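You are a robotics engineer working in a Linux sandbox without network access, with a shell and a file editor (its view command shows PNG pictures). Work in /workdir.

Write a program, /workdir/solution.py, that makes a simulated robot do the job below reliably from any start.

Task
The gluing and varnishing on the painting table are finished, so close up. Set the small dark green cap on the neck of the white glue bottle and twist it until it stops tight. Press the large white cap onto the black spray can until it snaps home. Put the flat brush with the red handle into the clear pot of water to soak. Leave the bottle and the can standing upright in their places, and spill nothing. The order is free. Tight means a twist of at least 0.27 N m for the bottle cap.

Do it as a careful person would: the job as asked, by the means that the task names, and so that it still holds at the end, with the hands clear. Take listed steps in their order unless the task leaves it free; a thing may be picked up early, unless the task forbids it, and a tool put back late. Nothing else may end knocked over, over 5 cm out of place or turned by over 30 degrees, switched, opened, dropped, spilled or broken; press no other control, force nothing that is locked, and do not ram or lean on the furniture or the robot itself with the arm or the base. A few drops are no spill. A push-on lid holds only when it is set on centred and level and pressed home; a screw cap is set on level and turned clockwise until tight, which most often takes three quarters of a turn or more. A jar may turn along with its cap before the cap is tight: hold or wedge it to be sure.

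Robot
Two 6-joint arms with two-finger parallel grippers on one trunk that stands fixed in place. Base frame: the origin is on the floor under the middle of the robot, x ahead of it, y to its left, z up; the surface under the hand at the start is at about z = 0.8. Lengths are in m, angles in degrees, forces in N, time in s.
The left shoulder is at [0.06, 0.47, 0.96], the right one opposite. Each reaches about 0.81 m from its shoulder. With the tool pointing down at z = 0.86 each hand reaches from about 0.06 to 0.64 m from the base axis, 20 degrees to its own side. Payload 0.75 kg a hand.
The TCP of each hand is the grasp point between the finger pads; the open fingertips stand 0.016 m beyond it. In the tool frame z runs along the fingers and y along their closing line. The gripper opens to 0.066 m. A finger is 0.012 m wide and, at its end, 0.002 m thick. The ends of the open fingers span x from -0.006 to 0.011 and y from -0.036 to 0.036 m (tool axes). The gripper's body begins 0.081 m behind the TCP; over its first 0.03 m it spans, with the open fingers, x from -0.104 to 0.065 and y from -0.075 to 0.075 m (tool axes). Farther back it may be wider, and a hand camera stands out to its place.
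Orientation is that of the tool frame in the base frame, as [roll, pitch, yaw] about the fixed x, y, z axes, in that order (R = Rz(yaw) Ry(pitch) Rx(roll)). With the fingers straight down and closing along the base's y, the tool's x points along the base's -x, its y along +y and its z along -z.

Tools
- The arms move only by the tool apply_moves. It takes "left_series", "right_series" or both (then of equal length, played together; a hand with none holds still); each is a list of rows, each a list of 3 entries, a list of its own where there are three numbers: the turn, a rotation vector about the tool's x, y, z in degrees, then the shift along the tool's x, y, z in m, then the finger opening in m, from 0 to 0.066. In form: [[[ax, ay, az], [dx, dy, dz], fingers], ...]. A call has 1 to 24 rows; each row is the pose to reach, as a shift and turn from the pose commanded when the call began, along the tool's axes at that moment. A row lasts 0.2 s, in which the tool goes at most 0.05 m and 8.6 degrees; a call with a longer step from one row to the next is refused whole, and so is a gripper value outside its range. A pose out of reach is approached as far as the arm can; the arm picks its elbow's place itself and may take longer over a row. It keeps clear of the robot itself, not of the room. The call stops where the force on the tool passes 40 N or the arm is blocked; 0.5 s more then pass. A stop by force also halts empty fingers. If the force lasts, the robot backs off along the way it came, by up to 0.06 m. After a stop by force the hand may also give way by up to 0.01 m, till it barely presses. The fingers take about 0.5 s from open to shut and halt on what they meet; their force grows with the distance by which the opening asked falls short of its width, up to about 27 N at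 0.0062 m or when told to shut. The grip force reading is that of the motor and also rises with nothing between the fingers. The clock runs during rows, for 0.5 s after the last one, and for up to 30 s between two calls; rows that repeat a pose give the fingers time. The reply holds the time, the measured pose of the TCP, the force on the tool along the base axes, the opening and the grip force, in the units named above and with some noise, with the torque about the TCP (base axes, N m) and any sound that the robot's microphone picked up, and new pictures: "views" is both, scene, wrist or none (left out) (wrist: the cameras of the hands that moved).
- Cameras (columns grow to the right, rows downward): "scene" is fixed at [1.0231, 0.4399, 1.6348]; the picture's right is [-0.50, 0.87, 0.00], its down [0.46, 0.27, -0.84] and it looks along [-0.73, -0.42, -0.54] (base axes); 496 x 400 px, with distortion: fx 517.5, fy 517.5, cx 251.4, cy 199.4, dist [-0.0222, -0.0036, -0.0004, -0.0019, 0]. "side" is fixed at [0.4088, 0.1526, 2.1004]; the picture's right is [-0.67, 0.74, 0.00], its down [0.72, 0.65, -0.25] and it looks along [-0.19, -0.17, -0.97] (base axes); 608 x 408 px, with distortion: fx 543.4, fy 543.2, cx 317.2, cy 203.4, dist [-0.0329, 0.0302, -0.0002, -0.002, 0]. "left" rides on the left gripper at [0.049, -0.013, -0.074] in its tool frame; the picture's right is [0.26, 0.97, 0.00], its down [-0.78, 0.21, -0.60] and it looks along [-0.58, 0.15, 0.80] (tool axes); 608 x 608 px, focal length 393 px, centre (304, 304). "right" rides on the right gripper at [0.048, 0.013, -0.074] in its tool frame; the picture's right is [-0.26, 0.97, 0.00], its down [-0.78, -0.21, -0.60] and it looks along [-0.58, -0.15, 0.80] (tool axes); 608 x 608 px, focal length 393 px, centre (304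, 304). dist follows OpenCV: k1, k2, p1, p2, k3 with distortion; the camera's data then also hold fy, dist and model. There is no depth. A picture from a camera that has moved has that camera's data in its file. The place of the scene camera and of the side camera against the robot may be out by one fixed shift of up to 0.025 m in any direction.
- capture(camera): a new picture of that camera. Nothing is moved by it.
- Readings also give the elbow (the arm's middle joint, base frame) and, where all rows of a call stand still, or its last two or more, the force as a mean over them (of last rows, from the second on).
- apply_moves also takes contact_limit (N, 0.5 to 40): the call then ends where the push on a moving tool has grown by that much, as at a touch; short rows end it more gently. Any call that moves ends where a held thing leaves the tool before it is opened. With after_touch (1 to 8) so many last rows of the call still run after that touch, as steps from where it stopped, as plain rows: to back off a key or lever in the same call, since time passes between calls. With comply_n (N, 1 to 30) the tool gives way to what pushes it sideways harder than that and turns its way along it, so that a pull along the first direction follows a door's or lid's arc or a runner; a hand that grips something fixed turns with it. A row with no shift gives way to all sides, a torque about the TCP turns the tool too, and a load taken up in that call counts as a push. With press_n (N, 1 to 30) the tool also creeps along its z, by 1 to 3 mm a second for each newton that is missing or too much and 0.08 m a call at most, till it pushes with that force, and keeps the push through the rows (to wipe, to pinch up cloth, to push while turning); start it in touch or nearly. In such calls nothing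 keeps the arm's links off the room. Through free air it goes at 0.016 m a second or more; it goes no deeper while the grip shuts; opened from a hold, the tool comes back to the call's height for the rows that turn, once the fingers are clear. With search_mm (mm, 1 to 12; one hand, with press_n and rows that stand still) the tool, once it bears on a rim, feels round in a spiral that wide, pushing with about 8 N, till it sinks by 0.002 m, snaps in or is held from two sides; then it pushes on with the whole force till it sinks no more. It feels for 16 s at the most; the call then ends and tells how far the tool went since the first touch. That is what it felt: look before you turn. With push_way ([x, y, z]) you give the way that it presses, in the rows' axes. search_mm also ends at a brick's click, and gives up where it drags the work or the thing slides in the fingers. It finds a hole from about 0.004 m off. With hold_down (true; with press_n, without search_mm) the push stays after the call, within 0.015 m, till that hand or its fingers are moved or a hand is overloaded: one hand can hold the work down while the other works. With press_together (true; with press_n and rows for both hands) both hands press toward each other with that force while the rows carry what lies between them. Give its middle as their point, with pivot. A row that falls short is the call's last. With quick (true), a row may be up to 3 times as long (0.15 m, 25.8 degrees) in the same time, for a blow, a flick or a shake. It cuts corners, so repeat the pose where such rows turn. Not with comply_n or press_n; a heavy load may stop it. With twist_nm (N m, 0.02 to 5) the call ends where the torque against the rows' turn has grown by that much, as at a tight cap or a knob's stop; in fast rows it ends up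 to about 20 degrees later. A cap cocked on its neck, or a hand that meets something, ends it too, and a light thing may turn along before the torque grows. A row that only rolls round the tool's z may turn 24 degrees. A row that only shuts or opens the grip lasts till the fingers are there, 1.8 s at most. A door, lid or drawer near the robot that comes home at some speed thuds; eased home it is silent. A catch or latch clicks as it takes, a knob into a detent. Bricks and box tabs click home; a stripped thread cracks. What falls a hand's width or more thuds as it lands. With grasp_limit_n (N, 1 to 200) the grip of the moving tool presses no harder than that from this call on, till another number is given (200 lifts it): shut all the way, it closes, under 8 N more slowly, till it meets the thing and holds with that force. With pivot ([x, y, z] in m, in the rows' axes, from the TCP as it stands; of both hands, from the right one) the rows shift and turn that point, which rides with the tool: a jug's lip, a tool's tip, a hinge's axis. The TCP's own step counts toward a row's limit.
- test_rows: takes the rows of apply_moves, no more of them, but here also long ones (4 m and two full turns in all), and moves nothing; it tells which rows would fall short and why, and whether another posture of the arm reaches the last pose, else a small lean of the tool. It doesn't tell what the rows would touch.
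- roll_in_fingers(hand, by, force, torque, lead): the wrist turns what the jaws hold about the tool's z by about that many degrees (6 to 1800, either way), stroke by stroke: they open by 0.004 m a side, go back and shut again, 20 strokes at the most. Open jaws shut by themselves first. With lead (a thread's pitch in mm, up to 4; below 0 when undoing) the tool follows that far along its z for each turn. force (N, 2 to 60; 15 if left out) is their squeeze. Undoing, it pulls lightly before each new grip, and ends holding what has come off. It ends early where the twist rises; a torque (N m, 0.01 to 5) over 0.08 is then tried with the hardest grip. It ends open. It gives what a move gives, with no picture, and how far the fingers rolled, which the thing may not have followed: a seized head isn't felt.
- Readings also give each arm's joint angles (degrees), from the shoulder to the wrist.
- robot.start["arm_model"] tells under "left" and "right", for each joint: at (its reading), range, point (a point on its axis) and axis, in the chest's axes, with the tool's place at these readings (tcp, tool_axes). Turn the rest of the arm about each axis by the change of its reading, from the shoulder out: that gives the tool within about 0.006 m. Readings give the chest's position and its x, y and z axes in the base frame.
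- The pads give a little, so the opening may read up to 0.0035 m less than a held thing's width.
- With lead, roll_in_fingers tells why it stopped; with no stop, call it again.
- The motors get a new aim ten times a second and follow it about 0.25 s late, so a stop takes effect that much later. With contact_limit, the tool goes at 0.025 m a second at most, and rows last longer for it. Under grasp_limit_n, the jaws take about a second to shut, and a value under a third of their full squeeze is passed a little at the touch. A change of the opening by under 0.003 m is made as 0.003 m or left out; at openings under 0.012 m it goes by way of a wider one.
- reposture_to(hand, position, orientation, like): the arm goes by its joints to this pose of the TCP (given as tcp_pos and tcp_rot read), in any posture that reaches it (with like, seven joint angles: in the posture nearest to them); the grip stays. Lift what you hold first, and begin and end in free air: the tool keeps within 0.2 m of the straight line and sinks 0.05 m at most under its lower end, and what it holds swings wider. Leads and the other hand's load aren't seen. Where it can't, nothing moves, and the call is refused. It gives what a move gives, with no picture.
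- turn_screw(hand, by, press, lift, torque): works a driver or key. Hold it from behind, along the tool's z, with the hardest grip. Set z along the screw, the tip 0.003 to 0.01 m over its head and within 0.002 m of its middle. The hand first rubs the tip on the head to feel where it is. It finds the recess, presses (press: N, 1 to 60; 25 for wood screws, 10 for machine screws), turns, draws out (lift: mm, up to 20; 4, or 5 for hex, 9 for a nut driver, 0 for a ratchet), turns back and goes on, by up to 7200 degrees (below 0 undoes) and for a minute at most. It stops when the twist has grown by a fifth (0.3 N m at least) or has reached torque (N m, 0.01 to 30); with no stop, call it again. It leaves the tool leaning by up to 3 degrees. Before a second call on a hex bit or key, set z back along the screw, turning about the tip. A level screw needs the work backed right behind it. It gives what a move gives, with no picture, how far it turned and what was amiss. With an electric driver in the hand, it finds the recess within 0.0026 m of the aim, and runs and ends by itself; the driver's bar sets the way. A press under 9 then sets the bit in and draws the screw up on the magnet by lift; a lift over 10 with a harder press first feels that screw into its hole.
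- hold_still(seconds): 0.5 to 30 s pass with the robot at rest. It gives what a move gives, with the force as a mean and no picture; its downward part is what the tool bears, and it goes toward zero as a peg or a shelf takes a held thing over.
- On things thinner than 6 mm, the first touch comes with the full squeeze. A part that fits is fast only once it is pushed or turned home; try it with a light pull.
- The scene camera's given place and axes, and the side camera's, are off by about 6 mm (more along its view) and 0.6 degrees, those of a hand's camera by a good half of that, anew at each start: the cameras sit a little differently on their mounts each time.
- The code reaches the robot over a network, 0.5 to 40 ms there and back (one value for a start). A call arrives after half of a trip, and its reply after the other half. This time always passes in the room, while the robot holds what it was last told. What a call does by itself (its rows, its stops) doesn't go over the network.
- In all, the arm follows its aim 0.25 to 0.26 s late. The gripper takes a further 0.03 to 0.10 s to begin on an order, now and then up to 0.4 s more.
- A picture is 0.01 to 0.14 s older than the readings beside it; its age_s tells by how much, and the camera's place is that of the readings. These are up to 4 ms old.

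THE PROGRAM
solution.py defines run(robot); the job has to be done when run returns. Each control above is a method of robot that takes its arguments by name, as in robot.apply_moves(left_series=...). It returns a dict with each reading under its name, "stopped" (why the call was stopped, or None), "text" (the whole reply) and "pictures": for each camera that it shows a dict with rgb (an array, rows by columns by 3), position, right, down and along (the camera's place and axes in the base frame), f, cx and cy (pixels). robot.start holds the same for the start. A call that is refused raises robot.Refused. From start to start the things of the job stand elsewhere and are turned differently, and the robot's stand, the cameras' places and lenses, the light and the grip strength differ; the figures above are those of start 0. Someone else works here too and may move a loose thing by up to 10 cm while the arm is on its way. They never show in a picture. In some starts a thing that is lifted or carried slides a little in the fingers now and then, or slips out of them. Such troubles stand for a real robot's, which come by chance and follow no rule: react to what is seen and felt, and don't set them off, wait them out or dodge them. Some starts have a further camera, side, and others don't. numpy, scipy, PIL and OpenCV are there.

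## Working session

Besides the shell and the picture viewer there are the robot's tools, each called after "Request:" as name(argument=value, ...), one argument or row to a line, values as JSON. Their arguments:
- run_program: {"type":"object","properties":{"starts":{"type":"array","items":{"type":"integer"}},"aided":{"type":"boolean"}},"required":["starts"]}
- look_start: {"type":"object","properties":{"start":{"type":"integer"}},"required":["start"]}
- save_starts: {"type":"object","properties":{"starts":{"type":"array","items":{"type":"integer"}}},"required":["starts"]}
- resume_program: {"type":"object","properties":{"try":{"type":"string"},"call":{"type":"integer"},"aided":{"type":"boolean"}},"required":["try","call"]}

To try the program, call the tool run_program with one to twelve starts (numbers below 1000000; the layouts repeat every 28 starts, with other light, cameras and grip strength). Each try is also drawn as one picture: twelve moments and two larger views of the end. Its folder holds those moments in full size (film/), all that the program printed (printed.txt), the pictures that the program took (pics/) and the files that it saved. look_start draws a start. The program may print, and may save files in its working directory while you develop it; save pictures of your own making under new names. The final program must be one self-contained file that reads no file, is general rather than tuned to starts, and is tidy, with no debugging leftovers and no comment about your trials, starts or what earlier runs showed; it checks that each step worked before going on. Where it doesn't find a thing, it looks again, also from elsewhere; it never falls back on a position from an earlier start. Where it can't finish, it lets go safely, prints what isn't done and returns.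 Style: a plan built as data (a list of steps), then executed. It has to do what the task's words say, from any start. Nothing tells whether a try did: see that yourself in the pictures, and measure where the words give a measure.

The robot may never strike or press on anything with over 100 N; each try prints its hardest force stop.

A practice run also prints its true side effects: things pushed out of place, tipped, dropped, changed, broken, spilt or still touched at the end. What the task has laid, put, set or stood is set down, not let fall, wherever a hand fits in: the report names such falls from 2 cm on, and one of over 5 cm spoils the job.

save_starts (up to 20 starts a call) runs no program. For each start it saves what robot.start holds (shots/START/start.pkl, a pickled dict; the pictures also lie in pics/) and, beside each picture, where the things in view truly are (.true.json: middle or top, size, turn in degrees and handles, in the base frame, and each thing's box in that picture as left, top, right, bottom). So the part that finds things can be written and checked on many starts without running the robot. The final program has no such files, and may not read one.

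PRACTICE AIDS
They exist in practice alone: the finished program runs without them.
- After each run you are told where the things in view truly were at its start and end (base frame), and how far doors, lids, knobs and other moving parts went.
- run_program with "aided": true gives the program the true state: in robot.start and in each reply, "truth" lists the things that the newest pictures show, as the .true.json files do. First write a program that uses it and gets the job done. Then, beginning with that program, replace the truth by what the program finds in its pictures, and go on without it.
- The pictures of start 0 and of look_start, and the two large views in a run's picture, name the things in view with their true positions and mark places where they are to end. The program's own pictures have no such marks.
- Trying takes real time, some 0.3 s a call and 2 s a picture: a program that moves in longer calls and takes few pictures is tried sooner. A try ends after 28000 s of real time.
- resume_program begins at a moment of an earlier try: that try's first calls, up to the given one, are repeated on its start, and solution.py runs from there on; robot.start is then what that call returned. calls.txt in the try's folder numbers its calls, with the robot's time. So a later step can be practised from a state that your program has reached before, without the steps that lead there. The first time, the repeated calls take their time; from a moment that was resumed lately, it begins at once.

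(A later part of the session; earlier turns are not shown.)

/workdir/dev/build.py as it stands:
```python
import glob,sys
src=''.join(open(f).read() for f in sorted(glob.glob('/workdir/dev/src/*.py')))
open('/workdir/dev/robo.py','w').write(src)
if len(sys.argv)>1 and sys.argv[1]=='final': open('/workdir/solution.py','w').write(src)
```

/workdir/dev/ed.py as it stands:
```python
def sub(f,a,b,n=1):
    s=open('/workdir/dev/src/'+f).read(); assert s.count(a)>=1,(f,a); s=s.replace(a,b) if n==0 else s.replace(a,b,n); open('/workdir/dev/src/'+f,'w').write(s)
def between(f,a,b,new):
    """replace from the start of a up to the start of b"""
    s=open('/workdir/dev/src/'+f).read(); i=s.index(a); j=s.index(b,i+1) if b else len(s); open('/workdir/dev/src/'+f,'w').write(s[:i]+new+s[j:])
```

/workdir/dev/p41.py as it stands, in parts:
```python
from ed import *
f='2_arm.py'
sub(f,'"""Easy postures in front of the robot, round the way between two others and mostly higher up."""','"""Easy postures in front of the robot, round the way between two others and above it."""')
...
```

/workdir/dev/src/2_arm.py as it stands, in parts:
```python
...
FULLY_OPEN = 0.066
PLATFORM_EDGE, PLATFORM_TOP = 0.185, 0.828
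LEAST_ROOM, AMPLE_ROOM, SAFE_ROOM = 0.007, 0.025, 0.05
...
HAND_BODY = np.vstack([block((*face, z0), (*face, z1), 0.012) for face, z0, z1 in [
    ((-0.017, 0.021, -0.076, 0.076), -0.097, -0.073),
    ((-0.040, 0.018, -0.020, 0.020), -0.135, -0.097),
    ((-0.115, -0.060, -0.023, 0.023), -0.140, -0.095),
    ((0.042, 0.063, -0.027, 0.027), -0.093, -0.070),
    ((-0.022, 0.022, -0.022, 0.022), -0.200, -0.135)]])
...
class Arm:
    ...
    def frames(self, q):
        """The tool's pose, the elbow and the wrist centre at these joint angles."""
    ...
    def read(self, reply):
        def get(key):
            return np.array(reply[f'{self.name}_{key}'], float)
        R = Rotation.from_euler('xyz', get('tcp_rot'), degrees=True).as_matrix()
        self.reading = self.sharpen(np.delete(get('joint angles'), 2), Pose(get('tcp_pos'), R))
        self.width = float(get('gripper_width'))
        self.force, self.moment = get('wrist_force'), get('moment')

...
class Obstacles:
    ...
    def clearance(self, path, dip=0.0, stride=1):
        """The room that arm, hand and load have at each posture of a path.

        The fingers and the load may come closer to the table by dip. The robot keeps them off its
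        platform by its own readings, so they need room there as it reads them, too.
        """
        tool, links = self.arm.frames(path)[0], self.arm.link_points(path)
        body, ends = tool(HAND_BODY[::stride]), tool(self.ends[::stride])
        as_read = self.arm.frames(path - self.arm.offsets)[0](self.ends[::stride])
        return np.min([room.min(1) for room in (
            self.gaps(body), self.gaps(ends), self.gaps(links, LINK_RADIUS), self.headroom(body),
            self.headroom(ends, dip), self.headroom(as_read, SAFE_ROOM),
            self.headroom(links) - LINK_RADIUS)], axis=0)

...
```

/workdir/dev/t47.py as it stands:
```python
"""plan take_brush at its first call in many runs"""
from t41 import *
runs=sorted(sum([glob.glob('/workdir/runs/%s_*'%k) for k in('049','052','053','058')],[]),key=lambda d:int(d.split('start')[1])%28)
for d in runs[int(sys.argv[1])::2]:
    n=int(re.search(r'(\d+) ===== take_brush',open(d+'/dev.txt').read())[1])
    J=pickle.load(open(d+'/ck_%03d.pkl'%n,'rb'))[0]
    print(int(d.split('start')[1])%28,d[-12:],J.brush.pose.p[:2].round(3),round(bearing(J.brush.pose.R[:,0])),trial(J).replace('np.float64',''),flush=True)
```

```bash
cd /workdir; awk '{n=$1+0} n>=33 && n<=100' runs/058_start207/dev.txt | grep -v "^ *[0-9]* reach" | cut -c1-175 | head -60
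```

```text
 33 LOCATE bottle 16 True sup 0.71 p [0.3595, 0.1884, 0.8005] moved None err [4.5, -4.6]
 33 LOCATE bottle cap 16 True sup 0.65 p [0.2939, 0.1765, 0.8008] moved None err [3.9, -3.5]
 33 LOCATE can 16 True sup 0.55 p [0.4101, -0.2114, 0.8004] moved None err [-2.9, -8.4]
 33 LOCATE can cap 16 True sup 0.86 p [0.3053, -0.2653, 0.8009] moved None err [-4.7, -5.3]
 33 LOCATE pot 16 True sup 0.58 p [0.393, -0.0012, 0.8013] moved None err [1.0, -6.2]
 33 LOCATE brush 16 True sup 0.68 p [0.2762, -0.1098, 0.801] moved None err [-1.8, -5.8]
 33 ===== take_can_cap 66.1
 35 locate can cap 1 True sup 0.86 p [0.3058, -0.2657, 0.8003] moved [0.5, -0.4, -0.6] err [-4.2, -5.7]
 39 locate can cap 1 True sup 0.83 p [0.3057, -0.2658, 0.8] moved [-0.2, -0.1, -0.3] err [-4.3, -5.8]
 47 jaws right 0.0 -> 0.0646 at [0.3064, -0.262, 0.8418]
 49 hold can cap sup 0.9 p [-0.6, -0.1, 40.7] change [-4.4, 0.7, -1.1] [-0.8, 0.0, -0.0] w 0.0646 truth ([0.312, -0.255, 0.851], -89.0, 0)
 49 ===== press_can_cap 115.3
 51 hold can cap sup 0.93 p [-0.7, -0.1, 40.5] change [-0.0, 0.0, -0.2] [0.1, 0.0, -0.0] w 0.0646 truth ([0.463, -0.276, 1.104], -123.0, 1)
 51 locate can 1 True sup 0.66 p [0.4107, -0.2119, 0.7989] moved [0.6, -0.5, -1.5] err [-2.3, -8.9]
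 54 hold can cap sup 0.89 p [-0.7, -0.2, 40.5] change [0.0, -0.1, 0.0] [0.0, 0.0, -0.0] w 0.0646 truth ([0.412, -0.203, 1.069], -123.0, 1)
 54 gone? can 0 0.51 ([0.413, -0.203, 0.905], -23.0, 0)
 59 press (2,) p [0.4096, -0.2123, 1.0307] F [15.3, 10.8, 8.1] Mz 0.01 q6 0
 60 press (4,) p [0.4095, -0.2125, 1.0302] F [3.9, 2.0, 3.1] Mz -0.02 q6 0
 61 press (6,) p [0.4091, -0.2127, 1.0295] F [1.9, 1.9, 11.1] Mz -0.01 q6 1
 62    >> apply_moves ['heard: snap']
 62 press (8,) p [0.4096, -0.213, 1.0284] F [-2.9, -2.0, 15.3] Mz -0.1 q6 1
 63 press (1, 5) p [0.4094, -0.2131, 1.0283] F [-4.4, -4.5, 13.9] Mz -0.07 q6 1
 64 jaws right 0.066 -> 0.0659 at [0.4088, -0.2132, 1.0151]
 67 presence can capped 0.84 ([0.417, -0.212, 0.905], -23.0, 0)
 67 presence can  0.38 ([0.417, -0.212, 0.905], -23.0, 0)
 67 ===== park 146.9
 68 ===== lay_brush_flat 151.1
 68 ===== take_brush 151.1
 69 jaws right 0.048 -> 0.048 at [0.2733, -0.3448, 1.1589]
 71 locate brush 1 True sup 0.71 p [0.2744, -0.1113, 0.7985] moved [-1.8, -1.5, -2.6] err [-3.6, -7.3]
 74 locate brush 1 True sup 0.78 p [0.2748, -0.1111, 0.8021] moved [0.4, 0.2, 3.6] err [-3.2, -7.1]
 83 jaws right 0.0 -> 0.0157 at [0.2563, -0.1592, 0.8167]
 89 hold brush sup 0.84 p [44.6, 2.4, 28.7] change [1.2, -0.2, -2.6] [-0.3, 0.7, 1.9] w 0.0157 truth ([0.276, -0.103, 0.847], 71.0, 0)
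 89 ===== dip_brush 178.2
 92 hold brush sup 0.88 p [46.1, 2.7, 24.9] change [1.5, 0.3, -3.8] [-0.3, 4.6, 0.3] w 0.0157 truth ([0.257, 0.015, 1.064], -130.0, 45)
 92 locate pot 1 True sup 0.7 p [0.3906, -0.0017, 0.8027] moved [-2.4, -0.5, 1.3] err [-1.4, -6.7]
 97 hold brush sup 0.93 p [46.2, 2.7, 25.5] change [0.1, -0.1, 0.7] [-0.0, -1.1, -0.1] w 0.0157 truth ([0.418, 0.04, 1.026], -125.0, 75)
 97 gone? pot 0 0.93 ([0.392, 0.005, 0.86], -116.0, 0)
```

```bash
cd /workdir/dev; export OMP_NUM_THREADS=1; python - <<'E'
from ed import *
sub('2_arm.py',"PLATFORM_EDGE, PLATFORM_TOP = 0.185, 0.828","PLATFORM_EDGE, PLATFORM_TOP = 0.175, 0.822")
sub('2_arm.py',"""        as_read = self.arm.frames(path - self.arm.offsets)[0](self.ends[::stride])
""","""        as_read = self.arm.frames(path - self.arm.offsets)[0](
            np.vstack([HAND_BODY, self.ends])[::stride])
""")
sub('2_arm.py',"""        The fingers and the load may come closer to the table by dip. The robot keeps them off its
        platform by its own readings, so they need room there as it reads them, too.
""","""        The fingers and the load may come closer to the table by dip. The robot keeps the hand off
        its platform by its own readings, so it needs room there as it is read, too.
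""")
E
python build.py; sed -i "s/('049','052','053','058')/('036','037','039','040','042','049','052','053','058')/" t47.py; sed -i "s/^for d in runs\[/runs=[d for d in runs if len(sys.argv)<3 or str(int(d.split('start')[1])%28) in sys.argv[2:]]\nfor d in runs[/" t47.py
(timeout 500 python t47.py 0 6 14 15 17 22 23 26 > a0.txt 2>&1 & timeout 500 python t47.py 1 6 14 15 17 22 23 26 > a1.txt 2>&1; wait); sort -n a0.txt a1.txt | cut -c1-170
cat > t48.py <<'E'
import glob,re,numpy as np
o=[]
for d in sorted(sum([glob.glob('/workdir/runs/%s_*'%k) for k in('036','037','039','040','042','049','052','053','058')],[])):
    T=open(d+'/dev.txt').read()
    a=re.findall(r'gone\? can 0 \S+ \((\[.*?\])',T); b=re.findall(r'presence can capped \S+ \((\[.*?\]), (\S+), (\S+)\)',T)
    if a and b: o.append((round(np.linalg.norm(np.subtract(eval(a[-1]),eval(b[-1][0])))*1e3,1),b[-1][2],d[-12:]))
print(len(o),sorted(o)[::-1][:10])
E
python t48.py
```

```text
6 040_start146 [ 0.242 -0.033] -75 ok [('left', 17)] 1s
6 042_start146 [ 0.242 -0.032] -75 ok [('left', 18)] 2s
6 052_start174 [ 0.242 -0.032] -75 ok [('left', 18)] 1s
14 037_start126 [ 0.274 -0.057] 85 ok [('brush', 'right', [-0.02, 0.0], 0, (-0.02), 15, 10), ('right', 23)] 2s
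14 040_start126 [ 0.274 -0.057] 85 ok [('brush', 'right', [-0.02, 0.0], 0, (-0.02), 15, 10), ('right', 23)] 2s
14 042_start126 [ 0.274 -0.058] 85 ok [('right', 15)] 1s
14 042_start154 [ 0.275 -0.058] 85 ok [('brush', 'right', [-0.02, 0.0], 0, (-0.02), 15, 9), ('right', 23)] 2s
14 053_start182 [ 0.272 -0.06 ] 85 ok [('brush', 'right', [-0.02, 0.0], 0, (-0.02), 15, 10), ('right', 23)] 2s
15 /036_start99 [ 0.239 -0.075] -87 ok [('left', 15)] 1s
15 037_start127 [ 0.238 -0.076] -87 ok [('right', 16)] 1s
15 042_start155 [ 0.239 -0.075] -87 ok [('left', 16)] 1s
15 053_start183 [ 0.238 -0.076] -87 ok [('left', 15)] 1s
17 036_start101 [ 0.254 -0.147] -69 ok [('right', 22)] 1s
17 037_start129 [ 0.254 -0.148] -69 ok [('right', 23)] 1s
17 049_start157 [ 0.253 -0.148] -69 ok [('right', 21)] 1s
17 053_start157 [ 0.252 -0.148] -69 ok [('right', 21)] 1s
17 053_start185 [ 0.253 -0.148] -69 ok [('right', 22)] 1s
22 039_start134 [0.245 0.034] 102 ok [('brush', 'left', [0.0, 0.1], 0, (0.015), 15, 8), ('left', 28)] 2s
22 049_start162 [0.246 0.034] 102 ok [('brush', 'left', [0.0, 0.12], 0, (0.055), 0, 10), ('left', 24)] 2s
22 058_start190 [0.246 0.033] 102 ok [('brush', 'left', [0.0, 0.12], 0, (0.055), 0, 10), ('left', 24)] 3s
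23 036_start107 [ 0.29  -0.072] 119 ok [('right', 12)] 1s
23 039_start135 [ 0.287 -0.072] 119 ok [('right', 12)] 1s
23 040_start135 [ 0.288 -0.071] 119 ok [('right', 12)] 1s
23 049_start163 [ 0.289 -0.072] 119 ok [('right', 12)] 1s
23 058_start191 [ 0.29  -0.072] 119 ok [('right', 12)] 1s
26 040_start138 [0.262 0.135] -82 ok [('left', 21)] 1s
26 049_start166 [0.26  0.134] -82 ok [('left', 21)] 1s
26 053_start138 [0.263 0.135] -82 ok [('left', 21)] 1s
26 058_start194 [0.261 0.136] -82 ok [('left', 21)] 1s
94 [(np.float64(14.9), '0', '042_start126'), (np.float64(13.6), '0', '037_start124'), (np.float64(13.6), '0', '037_start123'), (np.float64(13.0), '0', '052_start179'), (np.float64(9.8), '0', '058_start207'), (np.float64(8.9), '0', '052_start175'), (np.float64(7.1), '0', '049_start167'), (np.float64(6.4), '0', '040_start138'), (np.float64(5.8), '0', '053_start183'), (np.float64(4.5), '0', '042_start151')]
```

```bash
cd /workdir/dev; ls; wc -l src/*.py robo.py ../solution.py; cat build.py; cat full.py | tail -60
```

```text
__pycache__
a0.txt
a1.txt
an1.py
an2.py
an3.py
an4.py
an5.py
an6.py
br.py
build.py
cal0.py
ck.txt
cx.py
cx2.py
cx3.py
data.py
dbg.py
e1.py
e2.py
e3.py
e4.py
e5.py
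e6.py
e7.py
e8.py
ed.py
edge.py
ev1.py
ev2.py
ev3.py
final_v1.py
fing.py
fing2.py
fing3.py
finger.pkl
fs.py
full.py
harness.py
k1.txt
k2.txt
kin.py
last.py
lay.py
lg.py
lib0.py
lib1.py
mc1.txt
mc2.txt
mc3.txt
mc4.txt
mc5.txt
mc6.txt
mo.py
montage.py
mos.py
off.py
opt1.py
ov.py
p1.py
p2.py
p3.py
p4.py
p40.py
p41.py
p42.py
p43.py
p49.py
p5.py
p50.py
p51.py
p6.py
peek.py
plan_test.py
prof.py
prof2.py
rep.py
rf.py
robo.py
robo_026.py
rv.py
sfm.py
src
src_old1
src_old2
src_old3
src_old4
src_old5
src_old6
src_old7
src_old8
src_old9
t1.py
t10.py
t11.py
t12.py
t13.py
t14.py
t15.py
t16.py
t17.py
t18.py
t18a.txt
t18b.txt
t18c.txt
t18d.txt
t19.py
t2.py
t20.py
t21.py
t22.py
t23.py
t23a.txt
t23b.txt
t24.py
t25.py
t26.py
t27.py
t28.py
t29.py
t3.py
t30.py
t31.py
t32.py
t33.png
t33.py
t34.py
t35.py
t36.py
t37.py
t38.py
t39.py
t4.py
t40.py
t41.py
t42.py
t43.py
t44.py
t45.py
t46.py
t47.py
t48.py
t5.py
t6.py
t7.py
t8.py
t9.py
tomo.py
w1.txt
w2.txt
w3.txt
w4.txt
x3.txt
x4.txt
y1.txt
y2.txt
   134 src/1_geometry.py
   412 src/2_arm.py
   135 src/3_vision.py
    89 src/4_calibration.py
   212 src/5_things.py
   327 src/6_scene.py
   443 src/7_job.py
    53 src/8_plan.py
  1805 robo.py
  1800 ../solution.py
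  5410 total
import glob,sys
src=''.join(open(f).read() for f in sorted(glob.glob('/workdir/dev/src/*.py')))
open('/workdir/dev/robo.py','w').write(src)
if len(sys.argv)>1 and sys.argv[1]=='final': open('/workdir/solution.py','w').write(src)
import sys; sys.path.insert(0,'/workdir/dev')
import dbg,robo
def run(robot):
    r=dbg.Proxy(robot); dbg.hook(r); dbg.guard(r,lambda:robo.run(r))
```

```bash
cd /workdir/dev; cat src/1_geometry.py src/2_arm.py
```

```text
"""Close up the painting table: cap the spray can and the glue bottle, and put the brush to soak.

The hand cameras survey the table, which also calibrates both arms. Each thing is then found by
fitting its outline to the pictures, and looked at again from close by before it is touched.
Lengths are in metres, angles in degrees, forces in newtons.
"""
from contextlib import suppress
from copy import copy
from dataclasses import dataclass, replace
from functools import cache
from itertools import combinations, cycle, islice, product

import cv2
import numpy as np
from scipy.spatial import cKDTree
from scipy.spatial.transform import Rotation

TABLE = 0.8
UP = np.array([0.0, 0.0, 1.0])
ARC_RADIUS = 0.1  # a step is a shift and a turn about the vertical, given as its arc at this radius


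class Trouble(Exception):
    """A step did not work."""


# ---------------------------------------------------------------- geometry

def unit(v):
    return v / np.maximum(np.linalg.norm(v, axis=-1, keepdims=True), 1e-12)


def turn(axis, degrees):
    """Rotation matrices about the x, y or z axis."""
    angle = np.radians(degrees)
    k = 'xyz'.index(axis)
    i, j = (k + 1) % 3, (k + 2) % 3
    R = np.zeros(np.shape(angle) + (3, 3))
    R[..., k, k] = 1
    R[..., i, i] = R[..., j, j] = np.cos(angle)
    R[..., j, i], R[..., i, j] = np.sin(angle), -np.sin(angle)
    return R


def from_rotvec(v):
    return Rotation.from_rotvec(v, degrees=True).as_matrix()


def to_rotvec(R):
    return Rotation.from_matrix(R).as_rotvec(degrees=True)


def swing(a, b):
    """The least rotation that takes direction a to direction b."""
    return Rotation.align_vectors([b], [a])[0].as_matrix()


def angle_between(a, b):
    return np.degrees(np.arccos(np.clip(unit(a) @ unit(b), -1, 1)))


def bearing(v):
    return np.degrees(np.arctan2(v[1], v[0]))


def pointing(heading, tilt=0.0, roll=0.0):
    """Tool axes: fingers down, leant by tilt toward heading, then rolled about themselves."""
    return turn('z', heading) @ turn('y', 180 - tilt) @ turn('z', roll)


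class Pose:
    """A place p with axes R; both may have a leading batch axis."""

    def __init__(self, p=(0, 0, 0), R=np.eye(3)):
        self.p, self.R = np.array(p, float), np.array(R, float)

    @property
    def axis(self):
        return self.R[..., 2]

    def __call__(self, points):
        """Take an array of points from this frame into its parent."""
        return np.asarray(points) @ self.R.swapaxes(-1, -2) + self.p[..., None, :]

    def __matmul__(self, other):
        return Pose(self.p + self.R @ other.p, self.R @ other.R)

    def inverse(self):
        return Pose(-self.R.T @ self.p, self.R.T)

    def shifted(self, shift):
        return Pose(self.p + shift, self.R)

    def moved(self, step):
        R = turn('z', np.degrees(step[..., 3] / ARC_RADIUS))
        return Pose(self.p + step[..., :3], R @ self.R)

    def over(self, point):
        """The same pose, shifted level until it is straight over or under a point."""
        return self.shifted((point - self.p) * [1, 1, 0])

    def nudged(self, six):
        """Shift and turn along the pose's own axes."""
        return self @ Pose(six[:3], from_rotvec(six[3:]))

    def offset_to(self, other):
        """The shift and turn, along the pose's own axes, that lead to another pose."""
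        step = self.inverse() @ other
        return np.r_[step.p, to_rotvec(step.R)]


def jacobian(function, x, step=1e-3):
    value = function(x)
    return value, np.stack([(function(x + d) - value) / step for d in np.eye(len(x)) * step], -1)


def robust_step(x, residual, slope, scale, noise):
    """One Gauss-Newton step that ignores residuals far over scale; x has a unit normal prior."""
    weight = 1 / (1 + (residual / scale) ** 2) ** 2 / noise ** 2
    normal = slope.T @ (slope * weight[:, None]) + np.eye(len(x))
    return x - np.linalg.solve(normal, slope.T @ (weight * residual) + x)


def block(near, far, spacing=0.009):
    """Points on a solid between two rectangles, each given as (x0, x1, y0, y1, z)."""
    near, far = np.array(near), np.array(far)
    span = np.maximum(near[[1, 3]] - near[[0, 2]], far[[1, 3]] - far[[0, 2]])
    counts = np.ceil(np.abs(np.r_[span, far[4] - near[4]]) / spacing).astype(int) + 1
    grid = np.stack(np.meshgrid(*[np.linspace(0, 1, n) for n in counts]), -1).reshape(-1, 3)
    u, v, w = grid[((grid == 0) | (grid == 1)).any(1)].T
    x0, x1, y0, y1, z = (near + w[:, None] * (far - near)).T
    return np.c_[x0 + u * (x1 - x0), y0 + v * (y1 - y0), z]


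# ---------------------------------------------------------------- the arms

UPPER_ARM, ELBOW_OFFSET, FOREARM, HAND_LENGTH = 0.3, 0.06, 0.3, 0.1997
LINK_RADIUS = 0.035
JOINT_LOW = np.array([-170, -98, 8, -165, -98, -165])
JOINT_HIGH = np.array([170, 65, 172, 165, 120, 165])
FRICTION_BAND = np.array([0.04, 0.85, 0.2, 0.08, 0.2, 0.06])  # how far a joint trails its command
JOINT_LEVERS = np.radians([0.6, 0.6, 0.5, 0.2, 0.25, 0.12])  # the hand's travel for each degree
WRIST_TO_TOOL = turn('y', 90)
STRAIGHT_WRIST = 12  # within this bend of the wrist, rows cannot steer the arm
FULLY_OPEN = 0.066
PLATFORM_EDGE, PLATFORM_TOP = 0.175, 0.822
LEAST_ROOM, AMPLE_ROOM, SAFE_ROOM = 0.007, 0.025, 0.05

# The hand in its tool frame: finger rail, motor, the two cameras and the wrist.
HAND_BODY = np.vstack([block((*face, z0), (*face, z1), 0.012) for face, z0, z1 in [
    ((-0.017, 0.021, -0.076, 0.076), -0.097, -0.073),
    ((-0.040, 0.018, -0.020, 0.020), -0.135, -0.097),
    ((-0.115, -0.060, -0.023, 0.023), -0.140, -0.095),
    ((0.042, 0.063, -0.027, 0.027), -0.093, -0.070),
    ((-0.022, 0.022, -0.022, 0.022), -0.200, -0.135)]])
# One finger, with its pad in the plane y = 0.
FINGER_BASE = (-0.021, 0.021, 0.0, 0.032)
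FINGER = np.vstack([block((*FINGER_BASE, -0.05), (-0.003, 0.007, 0.0, 0.002, 0.016)),
                    block((*FINGER_BASE, -0.073), (*FINGER_BASE, -0.05), 0.012)])
FINGER_OUTLINE = np.array([[13.7, 15.45, -15.2], [7.4, 2.1, 16.0], [7.4, 0.07, 16.0],
                           [-2.3, -0.04, 15.85], [-17.15, 4.05, -25.2]]) / 1000
PAD_MIDDLE, PAD_END, PAD_TIP = np.array([[0.0025, 0.0, z] for z in (0.0, 0.009, 0.0115)])


def both_fingers(points, opening):
    """Points of one finger, placed on both sides of the jaws."""
    one = points + [0, opening / 2, 0]
    return [one, one * [1, -1, 1]]


class Arm:
    """One arm. Its joint angles q are the true ones: the readings plus the calibrated offsets."""

    def __init__(self, robot, name):
        self.robot, self.name = robot, name
        self.side = 1 if name == 'left' else -1
        self.shoulder = np.array([0.06, 0.47 * self.side, 0.96])
        self.offsets = np.zeros(6)
        self.opening = FULLY_OPEN
        self.reports = ''  # the words of its replies
        self.held = self.hold = None  # the thing in the jaws and its pose in the tool frame
        self.read(robot.start)
        self.command = self.reading
        self.slack = np.zeros(6)  # where each command stands within its joint's friction band
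        self.camera_as_read = self.frames(self.reading)[0].inverse() @ camera_pose(
            robot.start['pictures'][name])
        self.camera = self.camera_as_read

    # Kinematics

    def frames(self, q):
        """The tool's pose, the elbow and the wrist centre at these joint angles."""
        q = np.moveaxis(np.asarray(q, float), -1, 0)
        waist = turn('z', -self.side * q[0])
        elbow = self.shoulder + waist @ turn('y', q[1]) @ [ELBOW_OFFSET, 0, UPPER_ARM]
        forearm = waist @ turn('y', q[1] + q[2] - 90)
        wrist = elbow + FOREARM * forearm[..., 0]
        R = (forearm @ turn('x', -self.side * q[3]) @ turn('y', q[4])
             @ turn('x', -self.side * q[5]) @ WRIST_TO_TOOL)
        return Pose(wrist + HAND_LENGTH * R[..., 2], R), elbow, wrist

    def solve(self, pose, near=None):
        """Joint angles for a pose, with the wrist bent the way that is nearer to near, or None."""
        near = [0, 0, 0, 0, 90, 0] if near is None else near
        x, y, z = pose.p - HAND_LENGTH * pose.axis - self.shoulder
        upper, kink = np.hypot(UPPER_ARM, ELBOW_OFFSET), np.arctan2(ELBOW_OFFSET, UPPER_ARM)
        cosine = (x * x + y * y + z * z - upper ** 2 - FOREARM ** 2) / (2 * upper * FOREARM)
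        if abs(cosine) > 0.97:
            return None
        bend = np.arccos(cosine)
        lean = np.arctan2(np.hypot(x, y), z) - np.arctan2(
            FOREARM * np.sin(bend), upper + FOREARM * cosine)
        waist, shoulder, elbow = np.degrees([np.arctan2(y, x), lean - kink, bend + kink])
        M = (turn('z', waist) @ turn('y', shoulder + elbow - 90)).T @ pose.R @ WRIST_TO_TOOL.T
        choices = [np.r_[waist, shoulder, elbow, np.degrees([
            np.arctan2(s * M[1, 0], -s * M[2, 0]), s * np.arccos(np.clip(M[0, 0], -1, 1)),
            np.arctan2(s * M[0, 1], s * M[0, 2])])] for s in (1, -1)]
        choices = np.array(choices) * [-self.side, 1, 1, -self.side, 1, -self.side]
        q = min(choices, key=lambda q: np.abs(q - near)[3:5].sum())
        return q if np.all(q >= JOINT_LOW) and np.all(q <= JOINT_HIGH) else None

    def sharpen(self, q, pose):
        """Refine coarse joint readings with the finer reading of the tool's pose."""
        weight = np.array([2e4, 2e4, 2e4, 30, 30, 30])
        error, slope = jacobian(lambda a: weight * pose.offset_to(self.frames(a)[0]), q)
        return q - np.linalg.solve(slope.T @ slope + 30 * np.eye(6), slope.T @ error)

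    def line(self, start, goal, spacing=0.01):
        """Joint angles along a straight move from posture start to pose goal, or None."""
        origin = self.frames(start)[0]
        six = origin.offset_to(goal)
        count = int(max(np.linalg.norm(six[:3]) / spacing, np.linalg.norm(six[3:]) / 3)) + 1
        path = [start]
        for k in range(1, count + 1):
            q = self.solve(origin.nudged(six * k / count), path[-1])
            if q is None or np.abs(q - path[-1]).max() > 25:
                return None
            path.append(q)

    def at_ease(self, q):
        """Whether postures keep away from the joints' limits and from a straight wrist or elbow."""
        return bool(np.all((q > JOINT_LOW + [6, 6, 22, 6, 6, 6]) & (q < JOINT_HIGH - 6))
                    and np.all(np.abs(q[..., 4]) > STRAIGHT_WRIST + 3))

    def stopovers(self, start, goal):
        """Easy postures in front of the robot, round the way between two others and above it."""
        dice, count = np.random.default_rng(0), 250
        share, scale = dice.uniform([-0.3, 0.1], [1.3, 1.8], (count, 2)).T[..., None]
        scatter = dice.normal([0, -12, 2, 0, 8, 0], [8, 9, 10, 15, 15, 25], (count, 6))
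        return [q for q in start + share.clip(0, 1) * (goal - start) + scale * scatter
                if self.at_ease(q) and q[1] > -40 and q[2] < 125 and self.frames(q)[0].p[0] > 0.2]

    def link_points(self, q):
        """Points along the middle of the upper arm and the forearm."""
        _, elbow, wrist = self.frames(q)
        share = np.linspace(0, 1, 12)[:, None]
        elbow, wrist = elbow[..., None, :], wrist[..., None, :]
        return np.concatenate([elbow + share * (end - elbow) for end in (self.shoulder, wrist)], -2)

    # Readings

    def read(self, reply):
        def get(key):
            return np.array(reply[f'{self.name}_{key}'], float)
        R = Rotation.from_euler('xyz', get('tcp_rot'), degrees=True).as_matrix()
        self.reading = self.sharpen(np.delete(get('joint angles'), 2), Pose(get('tcp_pos'), R))
        self.width = float(get('gripper_width'))
        self.force, self.moment = get('wrist_force'), get('moment')

    @property
    def q(self):
        return self.reading + self.offsets

    @property
    def pose(self):
        return self.frames(self.q)[0]

    @property
    def load(self):
        """Points of the held thing in the tool frame."""
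        return self.hold(self.held.shape.points) if self.held else np.zeros((0, 3))

    def is_empty(self):
        return self.width < 0.005

    # Motion

    def note(self, reply, command=None):
        """Take in the reply to a move, and the joint command that it ended on if that is known."""
        lag = lag_before = self.command - self.reading
        self.read(reply)
        self.reports += reply['text']
        if command is not None and not reply['stopped']:
            lag = np.clip(command - self.reading, -3, 3)
        self.command = self.reading + lag
        self.slack = np.clip(self.slack + lag - lag_before, -FRICTION_BAND, FRICTION_BAND)

    def play(self, commands, **options):
        """Send up to 24 joint commands as rows."""
        base = self.frames(self.command)[0]
        steps = [base.offset_to(self.frames(command)[0]) for command in commands]
        rows = [[six[3:].tolist(), six[:3].tolist(), self.opening] for six in steps]
        reply = self.robot.apply_moves(**{f'{self.name}_series': rows}, **options)
        self.note(reply, None if 'press_n' in options else commands[-1])
        if reply['stopped']:
            raise Trouble(reply['stopped'])

    def reposture(self, q):
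        """Go to a posture by the joints."""
        command = self.command + q - self.q
        pose = self.frames(command)[0]
        reply = self.robot.reposture_to(
            hand=self.name, position=pose.p.tolist(), like=np.insert(command, 2, 0).tolist(),
            orientation=Rotation.from_matrix(pose.R).as_euler('xyz', degrees=True).tolist())
        self.note(reply, command)
        if reply['stopped'] or np.abs(self.q - q).max() > 15:
            raise Trouble(f'the {self.name} arm did not get to its new posture')

    def follow(self, path, pace=1.0):
        """Move along a path of postures, easing in and out and leading each joint's friction."""
        path = np.vstack([self.q, path[1:]])
        tool = self.frames(path)[0]
        turned = np.linalg.norm(to_rotvec(tool.R[:-1].swapaxes(1, 2) @ tool.R[1:]), axis=1)
        moved = np.linalg.norm(np.diff(tool.p, axis=0), axis=1)
        swung = np.abs(np.diff(path, axis=0)).max(1)
        rows = np.max([moved / 0.018, turned / 4.2, swung / 5], axis=0) / pace
        rows = np.r_[0, np.cumsum(rows + 1e-9)]
        phase = np.linspace(0, 1, int(rows[-1]) + 2)
        marks = rows[-1] * (phase - 0.6 * np.sin(2 * np.pi * phase) / (2 * np.pi))
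        postures = np.stack([np.interp(marks, rows, joint) for joint in path.T], 1)
        aims, slack = [self.q + self.slack], self.slack
        for previous, q in zip(postures, postures[1:]):
            slack = np.clip(slack + 8 * (q - previous), -FRICTION_BAND, FRICTION_BAND)
            aims.append(q + slack)
        for first in range(0, len(aims) - 1, 24):
            part = np.array(aims[first:first + 25])
            self.play(self.command + part[1:] - part[0])
            if np.linalg.norm(self.frames(part[-1])[0].p - self.pose.p) > 0.045:
                raise Trouble(f'the {self.name} arm fell short')

    def sweep(self, path):
        """Follow a long path, which may lead through postures with a straight wrist."""
        straight = np.abs(path[:, 4]) < STRAIGHT_WRIST
        first = np.r_[straight, True].argmax()
        if first > 1:
            self.follow(path[:first])
        if first < len(path):
            last = first + np.r_[~straight[first:-1], True].argmax()
            self.reposture(path[last])
            if last < len(path) - 1:
                self.sweep(path[last:])

    def slide(self, goal, pace=1.0):
        """Move straight to a pose."""
        path = self.line(self.q, goal)
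        if path is None:
            raise Trouble(f'the {self.name} arm cannot make the move')
        self.follow(path, pace)

    def reach(self, goal, pace=1.0, tolerance=0.002):
        """Move straight to a pose through free air and settle there.

        A hand that hangs low gets further attempts. The big joints stick too much for fine moves,
        so the wrist takes out the last sideways error, with a little roll that works it loose.
        """
        for attempt in range(1, 7):
            self.slide(goal, pace)
            miss = goal.p - self.pose.p
            if np.linalg.norm(miss) < 0.002 or (attempt >= 3 and miss[2] < 0.0035):
                break
        for _ in range(4):
            pose, _, wrist = self.frames(self.q)
            if np.linalg.norm(np.cross(goal.p - pose.p, pose.axis)) < tolerance:
                break
            R = swing(pose.axis, unit(goal.p - wrist)) @ pose.R
            q = self.solve(Pose(wrist + HAND_LENGTH * R[:, 2], R), self.q)
            if q is not None:
                self.follow([self.q, q + [0, 0, 0, 0, 0, 3.5], q])

    def jaws(self, opening):
        self.opening = opening
        self.play([self.command] * 3)

    def clockwise(self, degrees):
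        """The change of the joints that turns the tool clockwise about its fingers."""
        return np.array([0, 0, 0, 0, 0, -self.side * degrees])

    def roll(self, degrees):
        for _ in range(2):
            self.play(np.linspace(self.command, self.command + self.clockwise(degrees / 2), 9)[1:])

    def press(self, force, rows=8, change=0.0):
        """Push straight down, while the joints' commands change by so much."""
        commands = np.linspace(self.command, self.command + change, rows + 1)[1:]
        self.play(commands, press_n=force, push_way=(-self.frames(self.command)[0].R[2]).tolist())

    def press_until(self, done, forces):
        """Push down harder and harder, taking back what the soft joints give way to the side."""
        start = self.pose
        for force in forces:
            q = self.solve(Pose(self.pose.p, start.R).over(start.p), self.q)
            self.press(force, change=0.0 if q is None else q - self.q)
            if done():
                return True
        return False

    def lower_to_touch(self):
        """Go down until the hand or its load bears on something."""
        for _ in range(8):
            height = self.pose.p[2]
            self.press(2, 24)
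            if height - self.pose.p[2] < 0.01:
                return


@dataclass
class Move:
    """Poses to pass through, the posture at the first of them, and the room on the way."""
    poses: list
    posture: np.ndarray
    room: float
    score: float = 0.0


class Obstacles:
    """What an arm has to keep clear of: the things, the other arm and the furniture."""

    def __init__(self, arm, clouds, other, opening, load):
        self.arm, self.ends = arm, np.vstack([*both_fingers(FINGER, opening), load])
        other_hand = other.pose(np.vstack([HAND_BODY, *both_fingers(FINGER, other.width)]))
        self.solids = cKDTree(np.vstack([other_hand, *clouds]), balanced_tree=False)
        self.links = cKDTree(other.link_points(other.q))

    def gaps(self, points, radius=0.0):
        """How far balls round these points are from the nearest obstacle, up to the safe margin."""
        solids, links = (
            tree.query(points, distance_upper_bound=SAFE_ROOM + girth)[0] - girth
            for tree, girth in ((self.solids, radius), (self.links, radius + LINK_RADIUS)))
        return np.minimum(solids, links).clip(None, SAFE_ROOM)

    @staticmethod
    def headroom(points, dip=0.0):
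        """Each point's distance from the robot's platform, or from the table lowered by dip."""
        beyond = np.maximum(points[..., [0, 2]] - [PLATFORM_EDGE, PLATFORM_TOP], 0)
        return np.minimum(points[..., 2] - TABLE + dip, np.linalg.norm(beyond, axis=-1))

    def clearance(self, path, dip=0.0, stride=1):
        """The room that arm, hand and load have at each posture of a path.

        The fingers and the load may come closer to the table by dip. The robot keeps the hand off
        its platform by its own readings, so it needs room there as it is read, too.
        """
        tool, links = self.arm.frames(path)[0], self.arm.link_points(path)
        body, ends = tool(HAND_BODY[::stride]), tool(self.ends[::stride])
        as_read = self.arm.frames(path - self.arm.offsets)[0](
            np.vstack([HAND_BODY, self.ends])[::stride])
        return np.min([room.min(1) for room in (
            self.gaps(body), self.gaps(ends), self.gaps(links, LINK_RADIUS), self.headroom(body),
            self.headroom(ends, dip), self.headroom(as_read, SAFE_ROOM),
            self.headroom(links) - LINK_RADIUS)], axis=0)

    def rate(self, poses, near, needed):
        """The straight move through poses, if the arm can make it with the needed room."""
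        arm = self.arm
        last = arm.solve(poses[-1], near)
        if last is None or not arm.at_ease(last) or self.clearance([last], 0.03, 5) <= needed:
            return None
        path = [arm.solve(poses[0], near)]
        for pose in poses[1:]:
            leg = None if path[-1] is None else arm.line(path[-1], pose, 0.025)
            path.extend([None] if leg is None else leg[1:])
        if path[-1] is None or not arm.at_ease(np.array(path)):
            return None
        reserve = 0.0007 * (min(q[2] for q in path) - 20)  # a stretched arm is clumsy
        for stride in (7, 1):
            room = min(reserve, self.clearance(path, 0.03, stride).min())
            if room <= needed:
                return None
        return Move(poses, path[0], room)

    def choose(self, options, near=None, least=LEAST_ROOM):
        """Of (cost, poses) pairs, take a cheap one with ample room."""
        best = None
        for cost, poses in sorted(options, key=lambda option: option[0]):
            needed = max(least, best.score + cost) if best else least
            if needed >= AMPLE_ROOM:
                break
            move = self.rate(poses, near, needed)
            if move:
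                best = replace(move, score=min(move.room, AMPLE_ROOM) - cost)
        if best is None:
            raise Trouble(f'the {self.arm.name} hand has no room to work')
        return best

    def way_up(self, q, high):
        """Postures straight up from q that lose no room: all if high, else up to the most room."""
        pose, path = self.arm.frames(q)[0], [q]
        for height in np.arange(0.02, 0.25, 0.02):
            q = self.arm.solve(pose.shifted(height * UP), path[-1])
            if q is None or np.abs(q - path[-1]).max() > 15 or abs(q[4]) < STRAIGHT_WRIST + 3:
                break
            path.append(q)
        room = self.clearance(path).clip(None, 0.04)
        room = room[np.minimum.accumulate(room) > room[0] - 0.003]
        return path[:len(room) if high else room.argmax() + 1]

    def way_across(self, start, goal, wanted):
        """A short path with the wanted room between two postures, by way of stopovers; or None."""
        def span(change):
            return np.linalg.norm(change * JOINT_LEVERS, axis=-1)

        def leg(i, j):
            return np.linspace(stops[i], stops[j], int(lengths[i, j] / 0.015) + 2)

        @cache
        def is_free(i, j):
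            path = leg(i, j)
            from_ends = span(path[:, None] - stops[:2])
            needed = np.minimum(wanted, (at_ends + 3 * wanted * from_ends).min(1))
            return all(np.all(self.clearance(path[::k], stride=k) >= needed[::k]) for k in (5, 1))

        stops = np.array([start, goal, *self.arm.stopovers(start, goal)])
        lengths, at_ends = span(stops[:, None] - stops), self.clearance(stops[:2]) - 0.003
        costs = lengths[0, :, None] + lengths + lengths[1] + 0.3 * (lengths > 0)
        detours = np.transpose(np.unravel_index(costs.argsort(None), costs.shape)).tolist()
        for i, j in islice(((i, j) for i, j in detours if is_free(0, i) and is_free(j, 1)), 100):
            if is_free(i, j):
                return [*leg(0, i), *leg(i, j), *leg(j, 1)]
        return None

    def route(self, goal):
        """A path from the present posture to goal that keeps well clear between its ends."""
        for wanted, high in product((0.035, 0.02, 0.01), (False, True)):
            rise, descent = self.way_up(self.arm.q, high), self.way_up(goal, high)[::-1]
            across = self.way_across(rise[-1], descent[0], wanted)
            if across:
                return np.array([*rise, *across, *descent])
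        raise Trouble(f'the {self.arm.name} arm has no clear way')


def camera_pose(picture):
    axes = np.array([picture['right'], picture['down'], picture['along']], float).T
    return Pose(picture['position'], Rotation.from_matrix(axes).as_matrix())
```

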